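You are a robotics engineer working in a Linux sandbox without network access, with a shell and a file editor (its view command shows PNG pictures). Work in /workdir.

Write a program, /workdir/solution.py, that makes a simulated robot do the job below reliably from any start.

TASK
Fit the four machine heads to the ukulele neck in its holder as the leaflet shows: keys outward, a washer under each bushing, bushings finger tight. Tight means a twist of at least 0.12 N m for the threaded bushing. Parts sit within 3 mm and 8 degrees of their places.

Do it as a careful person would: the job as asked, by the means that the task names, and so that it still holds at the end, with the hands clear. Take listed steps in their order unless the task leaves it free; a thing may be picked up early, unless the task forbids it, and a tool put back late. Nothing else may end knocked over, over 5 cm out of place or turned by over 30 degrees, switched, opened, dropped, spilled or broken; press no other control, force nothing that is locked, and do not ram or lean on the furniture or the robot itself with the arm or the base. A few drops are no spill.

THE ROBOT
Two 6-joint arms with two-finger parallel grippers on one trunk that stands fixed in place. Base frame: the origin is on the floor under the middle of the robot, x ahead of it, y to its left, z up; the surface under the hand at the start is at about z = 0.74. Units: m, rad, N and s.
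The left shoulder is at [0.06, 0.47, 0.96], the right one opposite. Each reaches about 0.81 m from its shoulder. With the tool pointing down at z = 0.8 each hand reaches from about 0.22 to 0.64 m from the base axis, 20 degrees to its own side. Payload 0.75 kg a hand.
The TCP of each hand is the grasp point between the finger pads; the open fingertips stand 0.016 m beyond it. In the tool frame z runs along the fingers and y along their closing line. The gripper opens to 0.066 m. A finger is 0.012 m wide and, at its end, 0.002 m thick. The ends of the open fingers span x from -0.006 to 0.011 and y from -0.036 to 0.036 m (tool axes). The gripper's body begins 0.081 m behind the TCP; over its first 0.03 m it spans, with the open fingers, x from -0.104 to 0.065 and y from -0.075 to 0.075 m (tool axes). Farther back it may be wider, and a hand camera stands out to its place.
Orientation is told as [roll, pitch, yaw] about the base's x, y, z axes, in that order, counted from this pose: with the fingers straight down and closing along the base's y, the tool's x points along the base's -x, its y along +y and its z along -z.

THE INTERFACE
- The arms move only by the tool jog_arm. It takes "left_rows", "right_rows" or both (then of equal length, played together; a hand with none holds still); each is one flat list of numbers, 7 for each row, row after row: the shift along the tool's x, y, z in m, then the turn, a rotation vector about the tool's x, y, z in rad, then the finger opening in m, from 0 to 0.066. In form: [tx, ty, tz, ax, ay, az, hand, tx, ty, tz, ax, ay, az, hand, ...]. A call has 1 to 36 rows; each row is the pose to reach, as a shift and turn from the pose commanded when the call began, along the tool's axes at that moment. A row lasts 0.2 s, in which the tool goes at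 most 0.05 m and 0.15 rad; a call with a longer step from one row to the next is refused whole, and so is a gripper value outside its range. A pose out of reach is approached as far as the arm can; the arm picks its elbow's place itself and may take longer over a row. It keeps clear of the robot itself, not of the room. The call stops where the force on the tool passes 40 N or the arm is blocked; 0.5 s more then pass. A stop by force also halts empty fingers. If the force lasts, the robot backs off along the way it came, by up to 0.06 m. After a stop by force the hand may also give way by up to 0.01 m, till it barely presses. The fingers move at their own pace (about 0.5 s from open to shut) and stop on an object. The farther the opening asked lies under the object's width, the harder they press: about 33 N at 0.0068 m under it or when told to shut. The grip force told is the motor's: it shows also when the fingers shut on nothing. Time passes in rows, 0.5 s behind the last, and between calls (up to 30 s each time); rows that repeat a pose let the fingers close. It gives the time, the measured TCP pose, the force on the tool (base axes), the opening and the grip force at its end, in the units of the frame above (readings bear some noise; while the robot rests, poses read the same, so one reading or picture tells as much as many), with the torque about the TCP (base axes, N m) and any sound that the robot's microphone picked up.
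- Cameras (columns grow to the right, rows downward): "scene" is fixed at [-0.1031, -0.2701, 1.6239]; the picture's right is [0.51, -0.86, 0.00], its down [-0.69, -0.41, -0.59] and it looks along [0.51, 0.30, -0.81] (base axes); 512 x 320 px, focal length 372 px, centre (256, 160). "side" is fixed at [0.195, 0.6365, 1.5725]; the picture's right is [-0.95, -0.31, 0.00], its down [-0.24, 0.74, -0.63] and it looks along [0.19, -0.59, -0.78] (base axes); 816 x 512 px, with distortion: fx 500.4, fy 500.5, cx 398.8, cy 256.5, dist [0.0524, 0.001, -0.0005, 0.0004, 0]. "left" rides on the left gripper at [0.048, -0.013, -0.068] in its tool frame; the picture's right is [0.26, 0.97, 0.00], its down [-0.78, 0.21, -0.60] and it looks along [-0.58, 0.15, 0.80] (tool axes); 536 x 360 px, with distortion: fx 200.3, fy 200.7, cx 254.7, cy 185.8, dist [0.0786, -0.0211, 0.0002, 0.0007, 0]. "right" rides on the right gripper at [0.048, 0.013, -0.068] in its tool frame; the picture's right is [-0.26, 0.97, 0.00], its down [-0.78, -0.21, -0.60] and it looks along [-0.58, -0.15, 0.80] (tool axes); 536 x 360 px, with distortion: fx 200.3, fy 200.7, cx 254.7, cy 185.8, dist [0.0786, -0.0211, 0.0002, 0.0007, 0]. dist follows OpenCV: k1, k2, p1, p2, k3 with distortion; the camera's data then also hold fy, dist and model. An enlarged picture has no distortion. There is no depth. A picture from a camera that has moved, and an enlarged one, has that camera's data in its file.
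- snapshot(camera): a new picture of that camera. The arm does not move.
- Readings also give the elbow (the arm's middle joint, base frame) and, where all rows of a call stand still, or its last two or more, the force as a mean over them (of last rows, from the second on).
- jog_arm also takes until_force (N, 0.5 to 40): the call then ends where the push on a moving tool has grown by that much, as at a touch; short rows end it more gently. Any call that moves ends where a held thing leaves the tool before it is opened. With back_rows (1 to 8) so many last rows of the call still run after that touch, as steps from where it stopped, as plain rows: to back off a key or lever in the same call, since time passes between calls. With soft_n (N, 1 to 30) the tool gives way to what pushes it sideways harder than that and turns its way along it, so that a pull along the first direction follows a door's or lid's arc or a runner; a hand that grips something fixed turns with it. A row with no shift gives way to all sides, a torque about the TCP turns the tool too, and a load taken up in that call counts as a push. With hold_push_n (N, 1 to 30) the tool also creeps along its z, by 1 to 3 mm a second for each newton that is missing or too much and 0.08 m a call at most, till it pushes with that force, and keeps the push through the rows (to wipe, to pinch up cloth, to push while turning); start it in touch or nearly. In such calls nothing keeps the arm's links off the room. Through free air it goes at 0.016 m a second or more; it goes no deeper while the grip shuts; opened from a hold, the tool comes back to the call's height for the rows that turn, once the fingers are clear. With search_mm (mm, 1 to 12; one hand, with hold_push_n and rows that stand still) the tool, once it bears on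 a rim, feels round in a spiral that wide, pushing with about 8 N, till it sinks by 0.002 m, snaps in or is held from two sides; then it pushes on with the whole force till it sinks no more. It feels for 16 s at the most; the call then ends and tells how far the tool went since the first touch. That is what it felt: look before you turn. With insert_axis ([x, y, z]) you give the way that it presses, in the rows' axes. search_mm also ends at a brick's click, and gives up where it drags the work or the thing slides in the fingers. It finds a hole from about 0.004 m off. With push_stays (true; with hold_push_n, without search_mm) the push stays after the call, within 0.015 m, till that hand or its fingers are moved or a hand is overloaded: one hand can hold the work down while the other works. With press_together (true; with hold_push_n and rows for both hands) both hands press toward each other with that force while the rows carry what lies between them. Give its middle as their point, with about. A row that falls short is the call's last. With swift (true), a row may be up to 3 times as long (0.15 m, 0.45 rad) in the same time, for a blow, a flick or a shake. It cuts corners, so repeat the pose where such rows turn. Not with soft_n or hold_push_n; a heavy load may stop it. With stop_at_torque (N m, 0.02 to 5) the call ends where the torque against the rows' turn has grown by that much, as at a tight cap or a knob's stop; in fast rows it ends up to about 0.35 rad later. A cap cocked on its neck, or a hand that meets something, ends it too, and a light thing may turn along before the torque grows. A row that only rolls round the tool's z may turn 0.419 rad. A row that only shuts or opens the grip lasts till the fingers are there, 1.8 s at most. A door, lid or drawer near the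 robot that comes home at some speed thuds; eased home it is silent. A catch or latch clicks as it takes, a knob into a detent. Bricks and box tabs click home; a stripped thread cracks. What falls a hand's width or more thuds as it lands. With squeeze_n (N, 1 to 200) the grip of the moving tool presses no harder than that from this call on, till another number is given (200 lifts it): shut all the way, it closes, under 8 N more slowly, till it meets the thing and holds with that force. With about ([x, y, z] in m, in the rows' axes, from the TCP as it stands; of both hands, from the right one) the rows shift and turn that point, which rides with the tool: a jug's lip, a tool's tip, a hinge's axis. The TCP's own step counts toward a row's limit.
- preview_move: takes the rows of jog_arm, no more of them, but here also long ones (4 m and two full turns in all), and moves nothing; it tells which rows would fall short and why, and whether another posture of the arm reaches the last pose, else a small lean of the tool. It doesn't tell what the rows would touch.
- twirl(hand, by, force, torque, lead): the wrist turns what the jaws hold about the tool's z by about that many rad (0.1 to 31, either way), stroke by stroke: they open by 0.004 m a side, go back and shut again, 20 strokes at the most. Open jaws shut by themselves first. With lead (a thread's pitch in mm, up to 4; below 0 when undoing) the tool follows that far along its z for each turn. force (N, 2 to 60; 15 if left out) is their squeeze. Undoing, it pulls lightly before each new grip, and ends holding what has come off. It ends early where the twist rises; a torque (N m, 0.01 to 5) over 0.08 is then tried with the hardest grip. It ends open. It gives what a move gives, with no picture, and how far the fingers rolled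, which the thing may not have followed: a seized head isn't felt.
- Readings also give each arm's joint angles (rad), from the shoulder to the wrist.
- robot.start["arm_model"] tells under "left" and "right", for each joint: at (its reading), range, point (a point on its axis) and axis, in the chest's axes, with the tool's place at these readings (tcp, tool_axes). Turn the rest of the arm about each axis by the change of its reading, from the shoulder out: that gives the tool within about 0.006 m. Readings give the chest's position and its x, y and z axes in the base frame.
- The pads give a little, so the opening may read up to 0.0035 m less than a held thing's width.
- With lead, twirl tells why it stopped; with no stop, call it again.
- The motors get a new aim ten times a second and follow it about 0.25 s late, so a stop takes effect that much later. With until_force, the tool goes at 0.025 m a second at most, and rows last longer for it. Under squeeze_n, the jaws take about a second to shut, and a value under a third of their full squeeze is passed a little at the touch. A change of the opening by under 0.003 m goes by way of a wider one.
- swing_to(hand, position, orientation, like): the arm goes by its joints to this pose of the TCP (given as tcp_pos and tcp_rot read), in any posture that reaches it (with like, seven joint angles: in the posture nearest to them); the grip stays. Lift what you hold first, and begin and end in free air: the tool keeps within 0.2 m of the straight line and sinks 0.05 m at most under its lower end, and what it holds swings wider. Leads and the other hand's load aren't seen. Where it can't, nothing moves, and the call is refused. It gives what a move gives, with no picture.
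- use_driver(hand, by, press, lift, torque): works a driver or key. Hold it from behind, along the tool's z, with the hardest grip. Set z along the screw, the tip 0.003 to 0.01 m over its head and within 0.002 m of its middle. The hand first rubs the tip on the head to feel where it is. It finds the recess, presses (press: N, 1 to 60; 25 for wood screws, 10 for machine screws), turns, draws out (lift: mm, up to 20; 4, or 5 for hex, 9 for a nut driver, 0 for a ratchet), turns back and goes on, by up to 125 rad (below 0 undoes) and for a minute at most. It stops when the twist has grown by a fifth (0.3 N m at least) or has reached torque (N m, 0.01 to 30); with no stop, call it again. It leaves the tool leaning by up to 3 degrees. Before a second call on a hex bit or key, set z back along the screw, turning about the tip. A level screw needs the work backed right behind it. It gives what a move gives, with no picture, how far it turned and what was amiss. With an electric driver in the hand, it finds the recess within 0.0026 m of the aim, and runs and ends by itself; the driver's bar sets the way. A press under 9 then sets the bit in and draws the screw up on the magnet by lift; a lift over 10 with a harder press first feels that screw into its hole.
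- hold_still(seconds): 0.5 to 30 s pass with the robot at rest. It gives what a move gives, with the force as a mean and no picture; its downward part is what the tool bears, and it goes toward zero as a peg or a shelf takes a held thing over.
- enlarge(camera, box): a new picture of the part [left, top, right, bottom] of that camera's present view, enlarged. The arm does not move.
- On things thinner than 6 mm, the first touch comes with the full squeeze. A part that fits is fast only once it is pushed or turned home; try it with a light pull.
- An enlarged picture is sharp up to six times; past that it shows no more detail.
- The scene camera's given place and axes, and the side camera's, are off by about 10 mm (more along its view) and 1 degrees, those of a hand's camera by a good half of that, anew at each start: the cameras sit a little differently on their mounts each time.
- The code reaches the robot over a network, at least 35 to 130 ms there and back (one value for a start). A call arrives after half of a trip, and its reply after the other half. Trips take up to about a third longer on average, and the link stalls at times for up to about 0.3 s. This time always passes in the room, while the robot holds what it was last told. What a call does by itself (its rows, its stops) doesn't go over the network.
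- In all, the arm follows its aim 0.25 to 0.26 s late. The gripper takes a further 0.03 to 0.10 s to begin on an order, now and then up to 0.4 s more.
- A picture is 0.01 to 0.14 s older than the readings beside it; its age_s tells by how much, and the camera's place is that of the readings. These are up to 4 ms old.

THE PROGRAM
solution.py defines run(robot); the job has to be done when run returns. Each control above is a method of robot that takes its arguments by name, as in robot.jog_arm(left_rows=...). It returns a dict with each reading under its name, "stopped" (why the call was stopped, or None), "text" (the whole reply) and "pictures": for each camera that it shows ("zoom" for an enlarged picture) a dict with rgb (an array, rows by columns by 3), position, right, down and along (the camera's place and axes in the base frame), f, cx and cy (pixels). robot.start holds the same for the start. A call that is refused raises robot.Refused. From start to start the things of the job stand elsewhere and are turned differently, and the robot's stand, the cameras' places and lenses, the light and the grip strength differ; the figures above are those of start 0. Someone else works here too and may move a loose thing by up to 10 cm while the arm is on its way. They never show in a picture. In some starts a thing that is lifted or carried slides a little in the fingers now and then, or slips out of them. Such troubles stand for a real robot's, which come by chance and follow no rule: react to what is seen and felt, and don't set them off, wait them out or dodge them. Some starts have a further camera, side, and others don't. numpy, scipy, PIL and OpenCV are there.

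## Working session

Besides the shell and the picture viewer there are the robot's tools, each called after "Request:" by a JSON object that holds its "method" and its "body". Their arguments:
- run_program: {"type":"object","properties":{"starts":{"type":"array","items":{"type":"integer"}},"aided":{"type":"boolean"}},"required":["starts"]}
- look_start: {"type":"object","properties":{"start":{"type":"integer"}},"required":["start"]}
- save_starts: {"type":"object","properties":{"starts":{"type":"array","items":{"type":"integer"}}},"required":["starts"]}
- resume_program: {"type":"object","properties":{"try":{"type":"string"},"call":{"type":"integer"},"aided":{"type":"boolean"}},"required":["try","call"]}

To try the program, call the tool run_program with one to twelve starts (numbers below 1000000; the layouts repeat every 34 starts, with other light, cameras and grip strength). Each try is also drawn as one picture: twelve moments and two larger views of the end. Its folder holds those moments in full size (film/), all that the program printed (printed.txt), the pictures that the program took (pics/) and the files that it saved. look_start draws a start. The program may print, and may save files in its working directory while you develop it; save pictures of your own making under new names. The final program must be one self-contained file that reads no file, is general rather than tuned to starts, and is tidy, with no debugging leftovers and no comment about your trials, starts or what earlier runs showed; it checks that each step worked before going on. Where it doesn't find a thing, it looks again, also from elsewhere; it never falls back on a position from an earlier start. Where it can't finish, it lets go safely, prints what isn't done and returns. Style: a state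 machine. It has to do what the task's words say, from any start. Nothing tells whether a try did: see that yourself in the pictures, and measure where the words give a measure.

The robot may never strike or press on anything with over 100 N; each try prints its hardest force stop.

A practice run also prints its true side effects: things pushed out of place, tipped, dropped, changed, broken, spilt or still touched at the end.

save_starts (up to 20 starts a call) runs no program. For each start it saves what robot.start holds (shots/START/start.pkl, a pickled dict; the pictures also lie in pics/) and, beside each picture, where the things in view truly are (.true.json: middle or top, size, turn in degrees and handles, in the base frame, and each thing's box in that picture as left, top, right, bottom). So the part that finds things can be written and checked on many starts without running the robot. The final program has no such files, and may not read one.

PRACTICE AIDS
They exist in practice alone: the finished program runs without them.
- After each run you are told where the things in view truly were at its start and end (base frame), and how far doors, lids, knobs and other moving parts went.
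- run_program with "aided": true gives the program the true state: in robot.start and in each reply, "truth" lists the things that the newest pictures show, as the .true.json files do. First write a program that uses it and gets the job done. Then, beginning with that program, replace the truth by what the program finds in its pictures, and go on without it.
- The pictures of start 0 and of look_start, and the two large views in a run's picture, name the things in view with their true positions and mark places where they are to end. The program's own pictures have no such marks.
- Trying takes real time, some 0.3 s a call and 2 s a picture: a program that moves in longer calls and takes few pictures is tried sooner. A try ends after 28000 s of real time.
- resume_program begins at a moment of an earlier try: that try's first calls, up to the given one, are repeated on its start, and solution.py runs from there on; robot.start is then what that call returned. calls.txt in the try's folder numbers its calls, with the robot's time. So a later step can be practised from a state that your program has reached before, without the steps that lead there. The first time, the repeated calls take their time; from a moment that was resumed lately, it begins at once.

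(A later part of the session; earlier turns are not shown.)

```bash
cd /workdir && wc -l src/*.py dev/*.py && cat build.py && cat src/p1_geometry.py src/p2_shapes.py
```

```text
    95 src/p1_geometry.py
   113 src/p2_shapes.py
    76 src/p2b_things.py
   185 src/p3_vision.py
   289 src/p4_arm.py
   128 src/p5_bench.py
   109 src/p6_parts.py
    52 src/p7_bench.py
   174 src/p8_job.py
    59 dev/dv.py
    25 dev/e1.py
    26 dev/e10.py
    13 dev/e11.py
    46 dev/e2.py
    27 dev/e3.py
     5 dev/e4.py
    13 dev/e5.py
    26 dev/e6.py
    24 dev/e7.py
    11 dev/e8.py
    22 dev/e9.py
    66 dev/ex.py
    41 dev/ex2.py
    63 dev/exlib.py
  1231 dev/lib.py
    53 dev/rec.py
   112 dev/v0.py
  3084 total
"""build.py [final | tail.py]: joins src/p*.py; with a tail it adds the recorder and that experiment"""
import glob, sys
body=''.join(open(f).read().rstrip('\n')+'\n\n\n' for f in sorted(glob.glob('/workdir/src/p*.py'))).rstrip('\n')+'\n'
open('/workdir/dev/lib.py','w').write(body)
if len(sys.argv)>1:
    if sys.argv[1]!='final':
        body='import os\nos.environ["OMP_NUM_THREADS"]=os.environ["OPENBLAS_NUM_THREADS"]="1"\n'+body+'\n\n'+open('/workdir/dev/rec.py').read()+'\n\n'+open(sys.argv[1]).read()+'\n\nrun=recorded(run)\n'
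    open('/workdir/solution.py','w').write(body)
    import runpy; runpy.run_path('/workdir/solution.py')
"""Fits four machine heads, the neck, four washers and four bushings together in the holder."""
import functools
import itertools
import re

import cv2
import numpy as np

# ---------------------------------------------------------------------------------------------
# Geometry. A pose is a 4 x 4 matrix; lengths are in metres and angles in radians.
# ---------------------------------------------------------------------------------------------

MM, DEG = 1e-3, np.pi / 180
X, Y, Z = np.eye(3)


def unit(v):
    v = np.asarray(v, float)
    return v / (np.linalg.norm(v, axis=-1, keepdims=True) + 1e-12)


def norm(v):
    return np.linalg.norm(v, axis=-1)


def wrap(angle, period=2 * np.pi):
    return (angle + period / 2) % period - period / 2


def turn(vector):
    """The rotation matrix of a rotation vector."""
    return cv2.Rodrigues(np.array(vector, float))[0]


def turn_vector(R):
    """The rotation vector of a rotation matrix."""
    w = np.array([R[2, 1] - R[1, 2], R[0, 2] - R[2, 0], R[1, 0] - R[0, 1]]) / 2
    sine, cosine = np.sqrt(w @ w), (np.trace(R) - 1) / 2
    if cosine < -0.99:
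        return cv2.Rodrigues(np.ascontiguousarray(R))[0].ravel()
    return w * (np.arctan2(sine, cosine) / sine if sine > 1e-9 else 1.0)


def swing(a, b):
    """The shortest rotation that takes direction a to direction b."""
    axis = np.cross(a, b)
    return turn(unit(axis) * np.arctan2(norm(axis), np.dot(a, b)))


def pose(p=(0, 0, 0), R=np.eye(3)):
    M = np.eye(4)
    M[:3, :3], M[:3, 3] = R, p
    return M


def level(p, yaw):
    return pose(p, turn(Z * yaw))


def inverse(M):
    return pose(-M[:3, :3].T @ M[:3, 3], M[:3, :3].T)


def carry(M, points):
    return np.asarray(points) @ M[:3, :3].T + M[:3, 3]


def nudge(x):
    """The pose of six numbers: a shift and a rotation vector."""
    return pose(x[:3], turn(x[3:]))


def six(M):
    return np.concatenate([M[:3, 3], turn_vector(M[:3, :3])])


def shifted(M, by):
    M = M.copy()
    M[..., :3, 3] += by
    return M


def turned(M, R, about):
    return pose(about + R @ (M[:3, 3] - about), R @ M[:3, :3])


def heading(v):
    return np.arctan2(v[1], v[0])


def lean(M):
    """The angle between a pose's z axis and the vertical."""
    return np.arccos(np.clip(M[2, 2], -1, 1))


# ---------------------------------------------------------------------------------------------
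# Shapes: sets of edges that can be looked for in a picture. Outlines are given in millimetres.
# ---------------------------------------------------------------------------------------------


def ring(radius, middle=(0, 0), corners=24):
    angles = np.arange(corners) * 2 * np.pi / corners
    return np.c_[np.cos(angles), np.sin(angles)] * radius * (1 + (4 / corners ** 2) * (corners > 6)) + middle


def box(x0, x1, y0, y1):
    return np.array([(x0, y0), (x1, y0), (x1, y1), (x0, y1)], float)


def oblong(a, b, middle=(0, 0), radius=0.0):
    corners = box(radius - a, a - radius, radius - b, b - radius) + middle
    if not radius:
        return corners
    return np.vstack([corner + radius * np.c_[np.cos(t), np.sin(t)] for k, corner in enumerate(corners)
                      for t in [(np.linspace(0, 1, 5) + k + 2) * np.pi / 2]])


def mirrored(half):
    """The outline of a thing that is the same on both sides of its x axis."""
    half = np.array(half, float)
    return np.vstack([half * [1, -1], half[::-1][half[::-1, 1] > 0]])


def at(outline, z):
    return np.c_[outline, np.broadcast_to(z, len(outline))] * MM


def drawn(points, closed=True):
    """Edges that are seen from anywhere above: start, end, both faces' normals and smoothness."""
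    edges = np.c_[points, np.roll(points, -1, 0), np.tile([0, 0, 1, 0, 0, 1, 0], (len(points), 1))]
    return edges if closed else edges[:-1]


class Solid:
    """A convex body between two outlines, with holes through it and the rims that show."""

    def __init__(self, lower, upper, holes=(), rims=("lower", "upper")):
        self.lower, self.upper, self.holes, self.rims = lower, upper, holes, rims
        self.corners = np.vstack([lower, upper])
        self.sides = unit(np.cross(np.roll(lower, -1, 0) - lower, upper - lower) * 1e6)
        spokes = upper - upper.mean(0)
        self.top = unit(np.cross(spokes, np.roll(spokes, -1, 0)).sum(0) * 1e6)
        self.normals = np.vstack([self.sides, self.top, -self.top])
        self.offsets = (self.normals @ self.corners.T).max(1)

    def edges(self, hollow=False):
        sides, one = -self.sides if hollow else self.sides, np.ones((len(self.lower), 1))
        edges = [np.c_[rim, np.roll(rim, -1, 0), sides, one * face, 0 * one]
                 for name, rim, face in (("lower", self.lower, -self.top), ("upper", self.upper, self.top))
                 if name in self.rims]
        if not hollow:
            before = np.roll(sides, 1, 0)
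            edges.append(np.c_[self.lower, self.upper, sides, before, (sides * before).sum(1) > 0.85])
        return np.vstack(edges + [hole.edges(True) for hole in self.holes])

    def span(self, points, eye):
        along = (eye - points) @ self.normals.T
        share = (self.offsets - points @ self.normals.T) / np.where(abs(along) < 1e-12, 1e-12, along)
        return np.where(along < 0, share, -9).max(1), np.where(along >= 0, share, 9).min(1)

    def hides(self, points, eye):
        enter, leave = self.span(points, eye)
        enter = np.maximum(enter, 0)
        hidden = (enter + 1e-3 < leave) & (enter < 1)
        for hole in self.holes:
            first, last = hole.span(points, eye)
            hidden &= (first > enter + 1e-3) | (last < leave - 1e-3)
        return hidden


def prism(outline, z0, z1, holes=(), rims=("lower", "upper"), top=None):
    return Solid(at(outline, z0), at(outline if top is None else top, z1), holes, rims)


class Shape:
    """Points along the edges of some solids, and along further lines, some millimetres apart."""

    def __init__(self, solids, lines=(), step=1.5):
        self.solids, self.cache = solids, {}
        edges = np.vstack([solid.edges() for solid in solids] + list(lines))
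        runs = edges[:, 3:6] - edges[:, :3]
        counts = np.maximum(1, np.round(norm(runs) / (step * MM))).astype(int)
        index = np.repeat(np.arange(len(edges)), counts)
        self.index, self.share = index, np.concatenate([(np.arange(n) + 0.5) / n for n in counts])
        self.points = edges[index, :3] + runs[index] * self.share[:, None]
        self.tangents, self.lengths = unit(runs[index]), (norm(runs) / counts)[index]
        self.faces, self.smooth = edges[index, 6:12].reshape(-1, 2, 3), edges[index, 12] > 0
        self.corners = np.vstack([edges[:, :3], edges[:, 3:6]])
        self.middle = (self.corners.min(0) + self.corners.max(0)) / 2
        self.size = norm(self.corners - self.middle).max()

    def seen(self, eye):
        """The indices of the points that show from a place in the shape's frame."""
        facing = np.einsum("nij,nj->ni", self.faces, eye - self.points) > 0
        index = np.flatnonzero(np.where(self.smooth, facing.sum(1) == 1, facing.any(1)))
        lifted = self.points[index] + 0.15 * MM * unit(self.faces[index].sum(1))
        return index[~np.any([solid.hides(lifted, eye) for solid in self.solids], 0)]

    def sketch(self, eye, count=110):
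        """Some of the seen points, spread evenly; near places share one answer."""
        key = tuple(np.round(unit(eye - self.middle) * 8))
        if key not in self.cache:
            index = self.seen(self.middle + unit(key) * norm(eye - self.middle))
            total = np.cumsum(self.lengths[index])
            self.cache[key] = index[np.searchsorted(total, (np.arange(count) + 0.5) / count * total[-1])]
        return self.cache[key]
```

```bash
cd /workdir && cat src/p2b_things.py src/p3_vision.py
```

```text
# Each thing's origin lies on its underside; the holder's and the neck's amid the four posts.
POSTS = np.array([(27, 23), (27, -23), (-27, 23), (-27, -23)], float)
RIDGES = np.array([(x, -25) for x in (-67.5, -22.5, 22.5, 67.5)])
PLATE, NEST, BODY, POST, HEADSTOCK, WASHER_TOP, BARREL, HEX = 18.0, 24.0, 16.0, 50.0, 14.0, 1.6, 7.0, 13.5
UPPER = ("upper",)


def holder_shape():
    pockets = [prism(oblong(15.36, 12.38, post), PLATE, NEST) for post in POSTS]
    return Shape([prism(oblong(52, 40.5), PLATE, NEST, pockets), prism(box(-70.3, 74.5, -79.5, 79.5), 0, PLATE, rims=UPPER)],
                 [drawn(at(ring(11.8, post * [1, 60.25 / 23]), PLATE)) for post in POSTS]
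                 + [drawn(at([(-72, y), (-130, y)], PLATE), False) for y in (-45, 45)], step=2.5)


def tail_shape():
    cheeks = [prism(box(-375, -335, *edges), PLATE, 44, rims=UPPER) for edges in ((-39.5, -32), (32, 39.5))]
    return Shape([prism(box(-385, -70.3, -45, 45), 0, PLATE, rims=UPPER),
                  prism(box(-375, -335, -32, 32), PLATE, PLATE + BODY, rims=UPPER), *cheeks], step=3)


def head_shape():
    """The key points along x."""
    stem = [at(ring(2.1, (0, 10.3), 12), x)[:, [2, 0, 1]] for x in (11.7, 26.6)]
    key = mirrored([(26.6, 3.7), (36.1, 11.5), (43.3, 9.8), (45.3, 6.4)])
    return Shape([prism(oblong(11.7, 14.7, radius=4.4), 0, BODY), prism(ring(5.7), BODY, 23.5, rims=UPPER),
                  prism(ring(4.95), 23.5, 40, rims=()), prism(ring(4.95), 46.5, 48, rims=()),
                  prism(ring(4.95), 48, POST, top=ring(3.8), rims=UPPER), Solid(*stem, rims=()),
                  prism(key, 8.7, 12.8)], step=1.2)


def neck_shape():
    outline = mirrored([(-71, 23), (-63.8, 25.8), (-49.7, 38.7), (0, 37.8), (46, 40.3), (55.2, 39), (68.1, 6)])
    frets = -78 - 520 * (1 - 2 ** (-np.arange(1, 15) / 12))
    return Shape([prism(outline, 0, HEADSTOCK, [prism(ring(7.05, post), 0, HEADSTOCK) for post in POSTS], UPPER),
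                  prism(mirrored([(-377.5, 26.4), (-78, 22)]), 0, 24.9, rims=UPPER),
                  prism(box(-78, -74, -22, 22), 21, 27.6, rims=UPPER)],
                 [drawn(at([(x + side, -21), (x + side, 21)], 25.6), False) for x in frets for side in (-0.9, 0.9)],
                 step=2.5)


def board_shape():
    return Shape([prism(oblong(90, 55), 0, 10, rims=UPPER)]
                 + [prism(oblong(3.75, 20, ridge), 10, 18, rims=UPPER) for ridge in RIDGES]
                 + [prism(ring(4, (x, 28), 16), 10, 18, rims=UPPER) for x, _ in RIDGES], step=3)


def bushing_shape():
    """The hexagon's corners lie on x, so its flats face y."""
    return Shape([prism(ring(9.82, corners=6), BARREL, HEX, [prism(ring(5.2), BARREL, HEX, rims=UPPER)]),
                  prism(ring(5.75), 0, BARREL, [prism(ring(5.2), 0, BARREL, rims=("lower",))])], step=0.8)


HOLDER, TAIL, HEAD, NECK, BOARD, BUSHING = (holder_shape(), tail_shape(), head_shape(), neck_shape(), board_shape(),
                                            bushing_shape())
POST_TOP = Shape([prism(ring(4.95), 32, 40, rims=()), *HEAD.solids[3:5]], step=0.6)
WASHER = Shape([prism(ring(10.5, corners=40), 0, WASHER_TOP, [prism(ring(6.47, corners=40), 0, WASHER_TOP)])])


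def hand_solids(gap):
    """Each finger's tip and root, in the tool frame."""
    solids = []
    for side in (-1, 1):
        def section(x0, x1, y0, y1, z):
            return at(box(x0, x1, *sorted(side * (gap / MM / 2 + np.array([y0, y1])))), z)
        knuckle = section(-12.2, 14.7, 2.9, 15.6, -15)
        solids += [Solid(knuckle, section(-1.4, 8.5, 0, 1.7, 16)), Solid(section(-37, 30, 3, 42, -75), knuckle)]
    return solids


# The gripper's rail, its two cameras and the wrist, in the tool frame.
PALM = [prism(box(-27, 22, -75, 75), -103, -75), prism(box(25, 67, -25, 25), -100, -64),
        prism(box(-112, -30, -30, 30), -142, -93), prism(oblong(40, 40), -250, -103)]


# The platform that carries the arms, in the base frame.
PLATFORM = [prism(box(-200, 178, -800, 800), 0, 830)]
# ---------------------------------------------------------------------------------------------
# Vision
# ---------------------------------------------------------------------------------------------


def camera_pose(picture):
    u, _, v = np.linalg.svd(np.array([picture["right"], picture["down"], picture["along"]]).T)
    return pose(picture["position"], u @ v)


def sample(image, pixels):
    pixels = pixels.astype(np.float32)
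    return cv2.remap(image, pixels[..., 0], pixels[..., 1], cv2.INTER_LINEAR, borderMode=cv2.BORDER_REPLICATE)


def slopes(image):
    return [cv2.Sobel(image, -1, *order, scale=1 / 8) for order in ((1, 0), (0, 1))]


class View:
    """An undistorted picture with its camera's pose and the things that stand in its way."""

    def __init__(self, picture, camera, blockers=()):
        self.rgb, self.f, self.camera = picture["rgb"], picture["f"], camera
        self.centre = np.array([picture["cx"], picture["cy"]]) - 0.5
        self.size = np.array(self.rgb.shape[1::-1])
        self.blockers, self.cache = list(blockers), {}

    def image(self, blur):
        return cv2.GaussianBlur(np.log(self.rgb.astype(np.float32) + 12), (0, 0), blur)

    def gradient(self, blur):
        """The slopes of the log colours, scaled to a step's height, and the level of their noise."""
        if blur not in self.cache:
            field = np.dstack(slopes(self.image(blur))) * np.float32(2.5 * np.hypot(blur, 0.7))
            self.cache = {blur: (field, np.quantile(norm(field[::5, ::5]), 0.35))}
        return self.cache[blur]

    def hidden(self, points):
        hidden = np.zeros(len(points), bool)
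        for solids, M in self.blockers:
            local, eye = carry(inverse(M), points), carry(inverse(M), self.camera[:3, 3])
            for solid in solids:
                hidden |= solid.hides(local, eye)
        return hidden

    def pixels(self, points):
        P = carry(inverse(self.camera), points)
        return self.f * P[..., :2] / np.maximum(P[..., 2:], 1e-4) + self.centre

    def shows(self, points, border=4):
        pixels = self.pixels(points)
        return ((pixels > border) & (pixels < self.size - border)).all(-1) & ~self.hidden(points)

    def edges(self, shape, M, reach):
        """For each seen point of a shape: its Jacobian, the way to the nearest edge, a weight."""
        index = shape.seen(carry(inverse(M), self.camera[:3, 3]))
        index = index[self.shows(carry(M, shape.points[index]))]
        if len(index) < 4:
            return np.zeros((0, 6)), np.zeros(0), np.zeros(0), np.zeros(0)
        points = carry(M, shape.points[index])
        pixels = self.pixels(points)
        along = unit(self.pixels(points + 1e-4 * shape.tangents[index] @ M[:3, :3].T) - pixels)
        across = along[:, ::-1] * [1, -1]
        scale = carry(inverse(self.camera), points)[:, 2] / self.f
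        wide = max(reach / np.median(scale), 1.5)
        field, noise = self.gradient(1.0 if wide < 7 else 1.8)
        steps = np.linspace(-1, 1, 2 * int(min(2 * wide, 16)) + 3) * (wide + 0.5)
        line = pixels[:, None] + across[:, None] * steps[:, None]
        slope = sum(sample(field, line + along[:, None] * k) for k in (-2, 0, 2)).reshape(*line.shape, 3) / 3
        strength = norm(np.einsum("nkdc,nd->nkc", slope, across))
        skew = norm(np.einsum("nkdc,nd->nkc", slope, along))
        floor = 0.012 + 1.2 * noise
        peaks = (strength > np.roll(strength, 1, 1)) & (strength >= np.roll(strength, -1, 1))
        merit = peaks * (skew < 0.45 * strength) * np.clip(strength / floor - 1, 0, None)
        merit = (merit / (merit + 2))[:, 1:-1]
        rows = np.arange(len(index))
        best = (merit * np.exp(-(steps[1:-1] / wide) ** 2)).argmax(1)
        a, b, c = (strength[rows, best + k] for k in range(3))
        offset = steps[best + 1] + (steps[1] - steps[0]) * np.clip((a - c) / np.minimum(a - 2 * b + c, -1e-9) / 2, -1, 1)
        normal = np.c_[across, -(across * (pixels - self.centre)).sum(1) / self.f] @ self.camera[:3, :3].T
        return (np.c_[normal, np.cross(points - M[:3, 3], normal)], offset * scale,
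                np.minimum(3 * merit[rows, best], 1), shape.lengths[index])


class Fit:
    """A shape's pose, refined on the edges in some views.

    spread says how far the first guess may be off, along and about the given axes.
    """

    def __init__(self, views, shape, guess, spread, reaches, axes=np.eye(3)):
        both = np.kron(np.eye(2), axes)
        prior = both @ np.diag(1 / np.square(spread)) @ both.T
        M = guess
        for reach in np.array(reaches) * MM:
            J, offset, found, length = map(np.concatenate, zip(*(view.edges(shape, M, reach) for view in views)))
            off = np.r_[M[:3, 3] - guess[:3, 3], turn_vector(M[:3, :3] @ guess[:3, :3].T)]
            step = np.zeros(6)
            for width in (0.8, 0.55, 0.4, 0.3):
                miss = (offset - J @ step) / (width * reach)
                weight = found * length / (1 + miss ** 2) ** 2 / (4 * MM * (0.3 * reach) ** 2)
                self.information = J.T * weight @ J
                step = np.linalg.solve(self.information + prior, J.T @ (weight * offset) - prior @ off)
            M = pose(M[:3, 3] + step[:3], turn(step[3:]) @ M[:3, :3])
        self.pose, self.length = M, length.sum()
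        self.quality = (found * length * (abs(offset - J @ step) < 0.5 * reach)).sum() / (self.length + 1e-9)
        self.doubt = np.sqrt(np.diag(np.linalg.inv(self.information + prior)))


class Plan:
    """A view's edges, sorted by direction, on a level grid of squares at some height."""

    CELL = 20

    def __init__(self, view, low, high, z, grain, pad=90):
        self.view, self.low, self.z, self.grain, self.pad = view, np.array(low), z, grain, pad
        self.counts = np.ceil((np.array(high) - low) / grain).astype(int)
        grid = np.dstack(np.meshgrid(*(np.arange(-self.pad, n + self.pad) for n in self.counts)))
        points = np.dstack([grid * grain + low, np.full(grid.shape[:2], z)])
        coarse = points[2::4, 2::4]
        self.open = view.shows(coarse.reshape(-1, 3), 1).reshape(coarse.shape[:2]).astype(np.uint8)
        self.open = cv2.resize(self.open, None, fx=4, fy=4, interpolation=cv2.INTER_NEAREST)
        self.open = cv2.erode(np.pad(self.open, (0, 4))[:grid.shape[0], :grid.shape[1]], np.ones((5, 5)))
        if not self.open.any():
            return
        fine = view.f * grain / np.median(norm(points[self.open > 0] - view.camera[:3, 3]))
        image = cv2.GaussianBlur(sample(view.image(max(0.5, 0.45 * fine)), view.pixels(points)), (0, 0), 0.6)
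        gx, gy = slopes(image)
        angle = np.arctan2(2 * (gx * gy).sum(2), (gx * gx - gy * gy).sum(2)) / 2
        strength, step = np.sqrt((gx * gx + gy * gy).sum(2)), np.dstack([np.cos(angle), np.sin(angle)])
        ahead, behind = (sample(strength, grid + self.pad + step * k) for k in (1, -1))
        sharp = strength - np.minimum(*(sample(strength, grid + self.pad + step * k) for k in (2.5, -2.5)))
        floor = 0.004 + np.quantile(strength[self.open > 0], 0.35)
        edge = (strength >= np.maximum(ahead, behind)) * self.open * np.clip(sharp / floor / 2.5 - 0.3, 0, 1)
        maps = []
        for k in range(8):
            near = np.clip(1.7 - abs(wrap(angle - k * np.pi / 8, np.pi)) / (np.pi / 12), 0, 1)
            maps.append(cv2.GaussianBlur(cv2.dilate((edge * near).astype(np.float32), np.ones((3, 3))), (0, 0), 0.8))
        maps = np.array(maps)
        self.maps = np.round(100 * (maps - 0.7 * maps.mean(0) - 0.3 * np.roll(maps, 4, 0))).astype(np.int8)
        self.busy = cv2.blur(edge.astype(np.float32), (21, 21))

    def cast(self, points):
        """The squares in which the camera sees these points."""
        eye = self.view.camera[:3, 3]
        flat = eye[:2] + (points[..., :2] - eye[:2]) * (eye[2] - self.z) / np.maximum(eye[2] - points[..., 2:], 0.01)
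        return (flat - self.low) / self.grain + self.pad

    def scan(self, shape, rests, least):
        """Each cell's best match, as (score, pose); rests are the poses to try round the origin."""
        matches = []
        if not self.open.any():
            return matches
        windows = np.lib.stride_tricks.sliding_window_view(self.maps, (2 * self.CELL,) * 2, (1, 2))
        limit = np.array(windows.shape[2:0:-1]) - 1
        for cell in itertools.product(*(range(0, n, 2 * self.CELL) for n in self.counts)):
            x, y = np.array(cell) + self.pad
            region = np.s_[y:y + 2 * self.CELL, x:x + 2 * self.CELL]
            if shape.size < self.CELL * 2 * self.grain and (self.busy[region] * self.open[region]).max() < 0.025:
                continue
            middle = np.r_[(np.array(cell) + self.CELL) * self.grain + self.low, 0]
            best = least, None
            for rest in rests:
                M = shifted(rest, middle)
                index = shape.sketch((self.view.camera[:3, 3] - M[:3, 3]) @ M[:3, :3])
                points = carry(M, shape.points[index])
                squares = self.cast(points)
                along = self.cast(points + 1e-4 * shape.tangents[index] @ M[:3, :3].T) - squares
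                bins = np.round(np.arctan2(along[:, 1], along[:, 0]) * 8 / np.pi + 4).astype(int) % 8
                corner = np.clip(np.round(squares).astype(int) - self.CELL, 0, limit)
                scores = windows[bins, corner[:, 1], corner[:, 0]].sum(0, dtype=np.int16)
                row, column = divmod(scores.argmax(), 2 * self.CELL)
                score = scores[row, column] / 65 / len(index)
                if score > best[0]:
                    best = score, shifted(M, np.array([column - self.CELL, row - self.CELL, 0]) * self.grain)
            if best[1] is not None:
                matches.append(best)
        return sorted(matches, key=lambda match: -match[0])


def spun(rest, yaws):
    return [level((0, 0, 0), yaw) @ rest for yaw in yaws]
```

```bash
cd /workdir && cat src/p4_arm.py src/p5_bench.py
```

```text
# ---------------------------------------------------------------------------------------------
# Arms
# ---------------------------------------------------------------------------------------------

JOINTS = [0, 1, 3, 4, 5, 6]
DOWN = np.diag([-1.0, 1.0, -1.0])
WIDE = 0.066
REACH = 0.594
# How far friction makes each joint trail its command.
TRAIL = np.array([1.8, 14.0, 6.0, 2.5, 3.0, 3.0]) * 1e-3


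class Setback(Exception):
    """A step did not work out; the job goes on from what it then finds."""


def attitude(yaw, tilt=0.0):
    """The tool's axes with the closing line level and the fingers tilted away from the camera."""
    return turn(Z * yaw) @ turn(-Y * tilt) @ DOWN


class Chain:
    """The kinematics of one arm, from the robot's arm model."""

    def __init__(self, model, chest):
        self.zero = np.array(model["at"])[JOINTS]
        self.points = carry(chest, np.array(model["point"])[JOINTS])
        self.axes = unit(np.array(model["axis"])[JOINTS]) @ chest[:3, :3].T
        u, _, v = np.linalg.svd(np.array(model["tool_axes"]).T)
        self.tool = chest @ pose(model["tcp"], u @ v)
        self.skew = np.array([np.cross(np.eye(3), axis) for axis in self.axes])
        self.shoulder = self.points[1]
        self.hand = norm(self.tool[:3, 3] - self.points[4])

    def forward(self, q):
        """The tool's pose, and its Jacobian in base axes."""
        angle = (q - self.zero)[:, None, None]
        links = np.tile(np.eye(4), (6, 1, 1))
        links[:, :3, :3] += np.sin(angle) * self.skew + (1 - np.cos(angle)) * self.skew @ self.skew
        links[:, :3, 3] = self.points - np.einsum("nij,nj->ni", links[:, :3, :3], self.points)
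        for i in range(1, 6):
            links[i] = links[i - 1] @ links[i]
        M = links[5] @ self.tool
        axes = np.einsum("nij,nj->ni", links[:, :3, :3], self.axes)
        points = np.einsum("nij,nj->ni", links[:, :3, :3], self.points) + links[:, :3, 3]
        return M, np.hstack([np.cross(axes, M[:3, 3] - points), axes]).T

    def error(self, q, goal):
        M, J = self.forward(q)
        return np.r_[goal[:3, 3] - M[:3, 3], turn_vector(goal[:3, :3] @ M[:3, :3].T)], J

    def solve(self, goal, q):
        for _ in range(20):
            error, J = self.error(q, goal)
            step = np.linalg.solve(J.T @ J + 1e-6 * np.eye(6), J.T @ error)
            q = q + step * min(1.0, 0.3 / (abs(step).max() + 1e-9))
            q[2] = max(q[2], 0.3)
            if abs(step).max() < 1e-4:
                break
        return q


class Arm:
    """One arm, driven in true poses: it makes up for its calibration and its joints' friction.

    The calibration holds six joint offsets, four sags under gravity and the camera's mount.
    """

    SPREAD = np.r_[np.array([1, 1, 1, 3, 3, 3]) * DEG, [1 * DEG] * 4, [6 * MM] * 3, [0.6 * DEG] * 3]

    def __init__(self, robot, side):
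        start = robot.start
        self.robot, self.side = robot, side
        self.sign = 1 if side == "left" else -1
        chest = pose(start["chest position"], np.array(start["chest axes"]).T)
        self.chain = Chain(start["arm_model"][side], chest)
        self.calibration = np.zeros(16)
        self.read(start)
        self.command, self.lead, self.opening = self.q.copy(), np.zeros(6), min(self.gap, WIDE)
        self.part, self.held = None, None
        self.lens = start["pictures"][side]
        self.mount = inverse(self.chain.forward(self.q)[0]) @ camera_pose(self.lens)

    def read(self, reply):
        """Takes in the joint readings, sharpened by the finer reading of the tool's place."""
        roll, pitch, yaw = reply[self.side + "_tcp_rot"]
        R = turn(Z * yaw) @ turn(Y * pitch) @ turn(X * roll) @ DOWN
        self.q = np.array(reply[self.side + "_joint angles"])[JOINTS]
        self.gap = reply[self.side + "_finger_gap"]
        error, J = self.chain.error(self.q, pose(reply[self.side + "_tcp_pos"], R))
        weighted = J.T * np.array([100, 100, 100, 1, 1, 1])
        self.q = self.q + np.linalg.solve(weighted @ J + 0.2 * np.eye(6), weighted @ error)

    def bend(self, q, calibration):
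        """What the links' true angles have beyond the readings q."""
        levers = self.chain.forward(q)[1][2, 1:5]
        return calibration[:6] + np.r_[0, calibration[6:10] * levers, 0]

    def tool_at(self, q, calibration):
        return self.chain.forward(q + self.bend(q, calibration))[0]

    def camera_at(self, q, calibration):
        return self.tool_at(q, calibration) @ self.mount @ nudge(calibration[10:])

    @property
    def tool(self):
        return self.tool_at(self.q, self.calibration)

    @property
    def eye(self):
        """The camera's pose in the tool frame."""
        return self.mount @ nudge(self.calibration[10:])

    def joints_for(self, goal, near):
        bend = self.bend(near, self.calibration)
        links = self.chain.solve(goal, near + bend)
        return links - self.bend(links - bend, self.calibration)

    def wrist(self, tool):
        """The wrist's middle, from the shoulder."""
        return tool[..., :3, 3] - self.chain.hand * tool[..., :3, 2] - self.chain.shoulder

    def twist(self, tool):
        """The tool's yaw about its own axis, counted from the arm's bearing."""
        upright = swing(tool[:3, 2], -Z) @ tool[:3, :3]
        return wrap(heading(-upright[:, 0]) - heading(self.wrist(tool)))

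    def reaches(self, tools, margin=0.0):
        """Which of these tool poses the arm takes well away from its limits."""
        wrist = self.wrist(tools)
        span = norm(wrist)
        out = unit(wrist * [1, 1, 0])
        slope = np.arcsin(wrist[..., 2] / span) - np.arccos(np.minimum(span / 0.606, 1))
        forearm = out * np.cos(slope)[..., None] + Z * np.sin(slope)[..., None]
        across = np.cross(Z, out)
        under = np.cross(across, forearm)
        fingers = tools[..., :3, 2]
        bent = (fingers * under).sum(-1)
        rolled = np.arctan2((fingers * across).sum(-1), bent)
        pitch_axis = unit(np.cross(forearm, fingers))
        return ((span < REACH - margin) & (span > 0.2) & (bent > 0.33) & (abs(rolled) < 1.1)
                & ((fingers * forearm).sum(-1) > -0.45)
                & ((tools[..., :3, 1] * pitch_axis).sum(-1) > np.cos(2.8 - 20 * margin)))

    def call(self, control, **options):
        try:
            reply = getattr(self.robot, control)(**options)
        except self.robot.Refused as refusal:
            raise Setback(str(refusal)) from refusal
        self.read(reply)
        return reply

    def drive(self, joints, openings=None, learn=1.0, **options):
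        """Runs through a list of joint readings.

        learn is the share of the final miss that later moves make up for; in touch it must be 0.
        """
        if openings is None:
            openings = [self.opening] * len(joints)
        before, aims = self.command - self.lead, []
        for q in joints:
            moves = abs(q - before) > 2e-4
            self.lead = np.where(moves, np.sign(q - before) * TRAIL, self.lead)
            before = np.where(moves, q, before)
            aims.append(before + self.lead)
        self.send(aims, openings, **options)
        self.command = self.command + learn * (self.q + self.lead - self.command)

    def send(self, aims, openings, **options):
        """Sends a list of joint commands as they are, but for splitting long steps and long lists."""
        pending = list(zip(aims, openings))
        while pending:
            origin = self.chain.forward(self.command)[0]
            last, before, rows = self.command, origin, []
            while pending and len(rows) < 36 and norm(six(inverse(origin) @ before)[3:]) < 2.6:
                aim, opening = pending[0]
                M = self.chain.forward(aim)[0]
                step = six(inverse(before) @ M)
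                if norm(step[:3]) > 0.048 or norm(step[3:]) > 0.142:
                    pending.insert(0, ((last + aim) / 2, opening))
                    continue
                rows.append([*six(inverse(origin) @ M), opening])
                last, before = pending.pop(0)[0], M
            reply = self.call("jog_arm", **{self.side + "_rows": np.ravel(rows).tolist()}, **options)
            self.command, self.opening = last, rows[-1][6]
            short = re.findall(r"short by ([\d.]+) m", reply["text"])
            if reply["stopped"] or max(map(float, short), default=0) > 3 * MM:
                self.command, self.lead = self.q.copy(), np.zeros(6)
                raise Setback(reply["stopped"] or f"the {self.side} arm fell short")

    def line(self, a, b, pace):
        """Poses from a to b, with the wrist in reach and the last joint away from its ends."""
        twists = self.twist(a), self.twist(b)
        spin = twists[1] + heading(self.wrist(b)) - twists[0] - heading(self.wrist(a))
        swung = norm(b[:3, 2] - a[:3, 2])
        steps = int(np.ceil(max(norm(b[:3, 3] - a[:3, 3]) / pace, np.hypot(spin, swung) / 0.115, 1)))
        upright = swing(a[:3, 2], -Z) @ a[:3, :3]
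        for t in np.arange(1, steps) / steps:
            R = swing(-Z, unit(a[:3, 2] * (1 - t) + b[:3, 2] * t)) @ turn(Z * spin * t) @ upright
            yield self.within_reach(pose(a[:3, 3] * (1 - t) + b[:3, 3] * t, R))
        yield b

    def within_reach(self, tool):
        wrist = self.wrist(tool)
        return shifted(tool, -unit(wrist * [1, 1, 0]) * max(0.0, norm(wrist) - 0.6))

    def path(self, goals, pace):
        joints, here = [self.q], self.tool
        for goal in goals:
            for M in self.line(here, goal, pace):
                joints.append(self.joints_for(M, joints[-1]))
                if norm(six(inverse(M) @ self.tool_at(joints[-1], self.calibration))) > 0.01:
                    raise Setback(f"the way is out of the {self.side} arm's reach")
            here = goal
        return joints[1:]

    def move(self, *goals, pace=0.04, opening=None, **options):
        joints = self.path(goals, pace)
        joints.append(joints[-1])
        self.drive(joints, [self.opening if opening is None else opening] * len(joints), **options)

    def levers(self, point):
        """The Jacobian of a point of the tool frame."""
        tool, J = self.chain.forward(self.q + self.calibration[:6])
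        J[:3] += np.cross(J[3:].T, tool[:3, :3] @ point).T
        return J

    def wrist_step(self, J, shift):
        """The joint changes by which the wrist, which has the least friction, makes a level shift."""
        return np.r_[0, 0, 0, np.linalg.solve(J[[0, 1, 5], 3:], np.r_[shift[:2], 0])]

    def sink(self, point, depth, stir=0.0, turns=2):
        """Lowers a point of the tool frame, mainly by the shoulder, and then stirs it round in a spiral."""
        J, joints = self.levers(point), [1, 3, 4, 5]
        step = np.zeros(6)
        step[joints] = np.linalg.solve(J[[0, 1, 2, 5]][:, joints], [0, 0, -depth, 0])
        start = self.command - self.lead
        aims = [start + step * share for share in np.linspace(0, 1, int(abs(depth) / (2.5 * MM)) + 2)[1:]]
        if stir:
            angles = np.arange(1, 8 * turns + 1) * np.pi / 4
            aims += [start + step + self.wrist_step(J, stir * np.sqrt(t / angles[-1]) * np.array([np.cos(t), np.sin(t)]))
                     for t in angles]
        self.drive(aims + [start + step] * 2, learn=0)

    def hover(self, target, point, within, height=1.5 * MM, tries=14):
        """Corrects the hand at rest until a point of the tool frame is at the target; tells if it is."""
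        for attempt in range(tries + 1):
            miss = target - carry(self.tool, point)
            log('  hover', miss * -1000)  #dev
            there = norm(miss[:2]) < within * (1 + attempt / tries) and abs(miss[2]) < height
            if there or attempt == tries:
                return there
            if norm(miss[:2]) > 3 * MM:
                self.move(shifted(self.tool, miss))
                continue
            J = self.levers(point)
            step = self.wrist_step(J, miss * (0.8 if norm(miss[:2]) > 1.5 * MM else 0.5))
            aims = []
            if abs(miss[2]) > 0.8 * height:
                rise = np.eye(6)[1] * 0.8 * miss[2] / J[2, 1]
                step += rise - self.wrist_step(J, J @ rise)
                aims = [self.command - self.lead + step + np.eye(6)[1] * np.sign(step[1]) * TRAIL] * 3
            aims.append(self.command - self.lead + step)
            self.lead = np.zeros(6)
            self.send(aims, [self.opening] * len(aims))

    def grip(self, opening, **options):
        """Sets the fingers and waits for them."""
        self.send([self.command] * 2, [opening] * 2, **options)

    def pixel(self, points):
        """Where points of the base frame lie in the camera's plain picture."""
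        P = carry(inverse(self.tool @ self.eye), points)
        ray = P[..., :2] / np.maximum(P[..., 2:], 0.01)
        stretch = 1 + self.lens.get("dist", [0])[0] * np.minimum((ray ** 2).sum(-1, keepdims=True), 1)
        return self.lens["f"] * ray * stretch + [self.lens["cx"], self.lens["cy"]]

    def look(self, points=None):
        """A picture, enlarged round these points if there are any."""
        size = np.array(self.lens["rgb"].shape[1::-1], float)
        low, high = np.zeros(2), size
        if points is not None:
            pixels = np.clip(self.pixel(points), 0, size)
            half = size / 2 * np.clip((np.ptp(pixels, axis=0) / size).max(), 1 / 6, 1)
            middle = np.clip((pixels.min(0) + pixels.max(0)) / 2, half, size - half)
            low, high = middle - half, middle + half
        reply = self.robot.enlarge(camera=self.side, box=[int(round(v)) for v in (*low, *high)])
        fingers = hand_solids(self.gap + 2.5 * MM * (self.part is not None))
        return View(reply["pictures"]["zoom"], self.tool @ self.eye, [(fingers, self.tool)])
# ---------------------------------------------------------------------------------------------
# The room that the hands move in
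# ---------------------------------------------------------------------------------------------


def lattice(solid, step):
    """Points all over a four-sided solid."""
    def between(a, b):
        count = int(np.ceil(norm(b - a).max() / step)) + 1
        return np.linspace(a, b, count)
    layers = between(solid.lower, solid.upper)
    return np.vstack([between(between(a, b), between(d, c)).reshape(-1, 3) for a, b, c, d in layers])


@functools.lru_cache(32)
def hand_points(gap):
    """The fingertips, finely, and the rest of the hand up to the wrist, coarsely."""
    fingers = hand_solids(gap)
    tips = np.vstack([lattice(solid, 5 * MM) for solid in fingers[::2]])
    rest = np.vstack([lattice(solid, 24 * MM) for solid in PALM + fingers[1::2]])
    return tips, rest[rest[:, 2] < -20 * MM]


class Terrain:
    """A height map of what stands on the table."""

    LOW, GRAIN, SIZE = np.array([-0.2, -0.8]), 2 * MM, (600, 800)

    def __init__(self, table, things):
        heights = np.full(self.SIZE, table, np.float32)
        blocks = sorted((carry(M, solid.corners) for solids, M in things for solid in solids),
                        key=lambda corners: corners[:, 2].max())
        for corners in blocks:
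            squares = np.round((corners[:, :2] - self.LOW)[:, ::-1] / self.GRAIN * 16).astype(np.int32)
            cv2.fillConvexPoly(heights, cv2.convexHull(squares), max(table, float(corners[:, 2].max())), shift=4)
        self.table, self.heights = table, heights
        self.fine, self.medium, self.coarse = (
            cv2.dilate(heights, cv2.getStructuringElement(cv2.MORPH_ELLIPSE, (n, n))) for n in (3, 7, 15))

    def above(self, points, heights):
        squares = np.round((points[..., :2] - self.LOW) / self.GRAIN).astype(int)
        squares = np.clip(squares, 0, np.array(self.SIZE) - 1)
        return points[..., 2] - heights[squares[..., 0], squares[..., 1]]

    def room(self, poses, points, heights=None):
        """For each pose, how far it may sink before one of its points meets something."""
        placed = points @ np.swapaxes(poses[..., :3, :3], -1, -2) + poses[..., None, :3, 3]
        return self.above(placed, self.coarse if heights is None else heights).min(-1)

    def hand_room(self, tools, gap, heights=None):
        tips, rest = hand_points(round(gap, 3))
        return np.minimum(self.room(tools, tips, heights), self.room(tools, rest, heights) - 6 * MM)


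def route(arm, goal, terrain, load=None, margin=12 * MM):
    """Tool poses that lead up, across and down to the goal, no higher than they need be."""
    start, routes = arm.tool, []
    for back in (0.0, 0.08, 0.16):
        line = np.array([start, *arm.line(start, goal, 15 * MM)])
        steps = np.arange(len(line))
        line[:, 0, 3] -= back * np.sin(np.pi * steps / steps[-1])
        for _ in range(3):
            room = terrain.hand_room(line, arm.opening)
            if load is not None:
                room = np.minimum(room, terrain.room(line, load))
            needed = line[:, 2, 3] + np.maximum(margin - room, 0)
            slack = 8 * MM * np.maximum(abs(steps - steps[:, None]) - 2, 0)
            line[:, 2, 3] = np.maximum(line[:, 2, 3], (np.where(room < margin, needed, 0) - slack).max(1))
            line = np.array([arm.within_reach(M) for M in line])
        routes.append((line[:, 2, 3].max() + back / 2, line))
        if line[:, 2, 3].max() < max(start[2, 3], goal[2, 3]) + 0.08:
            break
    line = min(routes, key=lambda pair: pair[0])[1]
    across = [line[0]]
    for M, after in zip(line[1:-1], line[2:]):
        step = six(inverse(across[-1]) @ after)
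        if norm(step[:3]) > 0.04 or norm(step[3:]) > 0.115:
            across.append(M)
    return [line[0], *across, line[-1], line[-1], goal]


def vantage(arm, point, distance, yaw, tilt, off=22 * DEG):
    """The tool pose whose camera has the point at that distance, that far off the fingers' line."""
    R, eye = attitude(yaw, tilt), arm.eye[:3, 3]
    sight = unit([-np.sin(off), -eye[1] / 0.12, np.cos(off)])
    return pose(point - R @ (eye + distance * sight), R)


class Calibration:
    """Finds both arms' calibrations and the holder's pose from their sightings of the holder."""

    def __init__(self, arms, holder):
        self.arms, self.sightings = arms, []
        self.first = np.r_[holder[:3, 3], heading(holder[:, 0])]
        self.values = np.r_[self.first, np.zeros(32)]
        self.spread = np.r_[0.05, 0.05, 4 * MM, 0.3, Arm.SPREAD, Arm.SPREAD]

    @property
    def holder(self):
        return level(self.values[:3], self.values[3])

    def add(self, arm, view, fit):
        axes = np.kron(np.eye(2), view.camera[:3, :3])
        doubt = np.linalg.inv(axes.T @ fit.information @ axes + np.eye(6))
        doubt += np.diag([0.1 * MM] * 3 + [0.04 * DEG] * 3) ** 2
        self.sightings.append((self.arms.index(arm), arm.q.copy(), inverse(view.camera) @ fit.pose,
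                               np.linalg.inv(np.linalg.cholesky(doubt))))
        self.solve()

    def misses(self, values, sighting):
        k, q, seen, whiten = sighting
        camera = self.arms[k].camera_at(q, values[4 + 16 * k:20 + 16 * k])
        expected = inverse(camera) @ level(values[:3], values[3])
        return whiten @ np.r_[expected[:3, 3] - seen[:3, 3], turn_vector(expected[:3, :3] @ seen[:3, :3].T)]

    def solve(self):
        for attempt in range(3):
            H = np.diag(1 / self.spread ** 2)
            g = H @ (self.values - np.r_[self.first, np.zeros(32)])
            for sighting in self.sightings:
                miss, J = self.misses(self.values, sighting), np.zeros((6, 36))
                for i in [0, 1, 2, 3, *range(4 + 16 * sighting[0], 20 + 16 * sighting[0])]:
                    J[:, i] = (self.misses(self.values + 1e-6 * np.eye(36)[i], sighting) - miss) / 1e-6
                weight = 1 / (1 + miss @ miss / 36) if attempt == 2 else 1.0
                H, g = H + weight * J.T @ J, g + weight * J.T @ miss
            self.values = self.values - np.linalg.solve(H, g)
        for k, arm in enumerate(self.arms):
            arm.calibration = self.values[4 + 16 * k:20 + 16 * k]
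```

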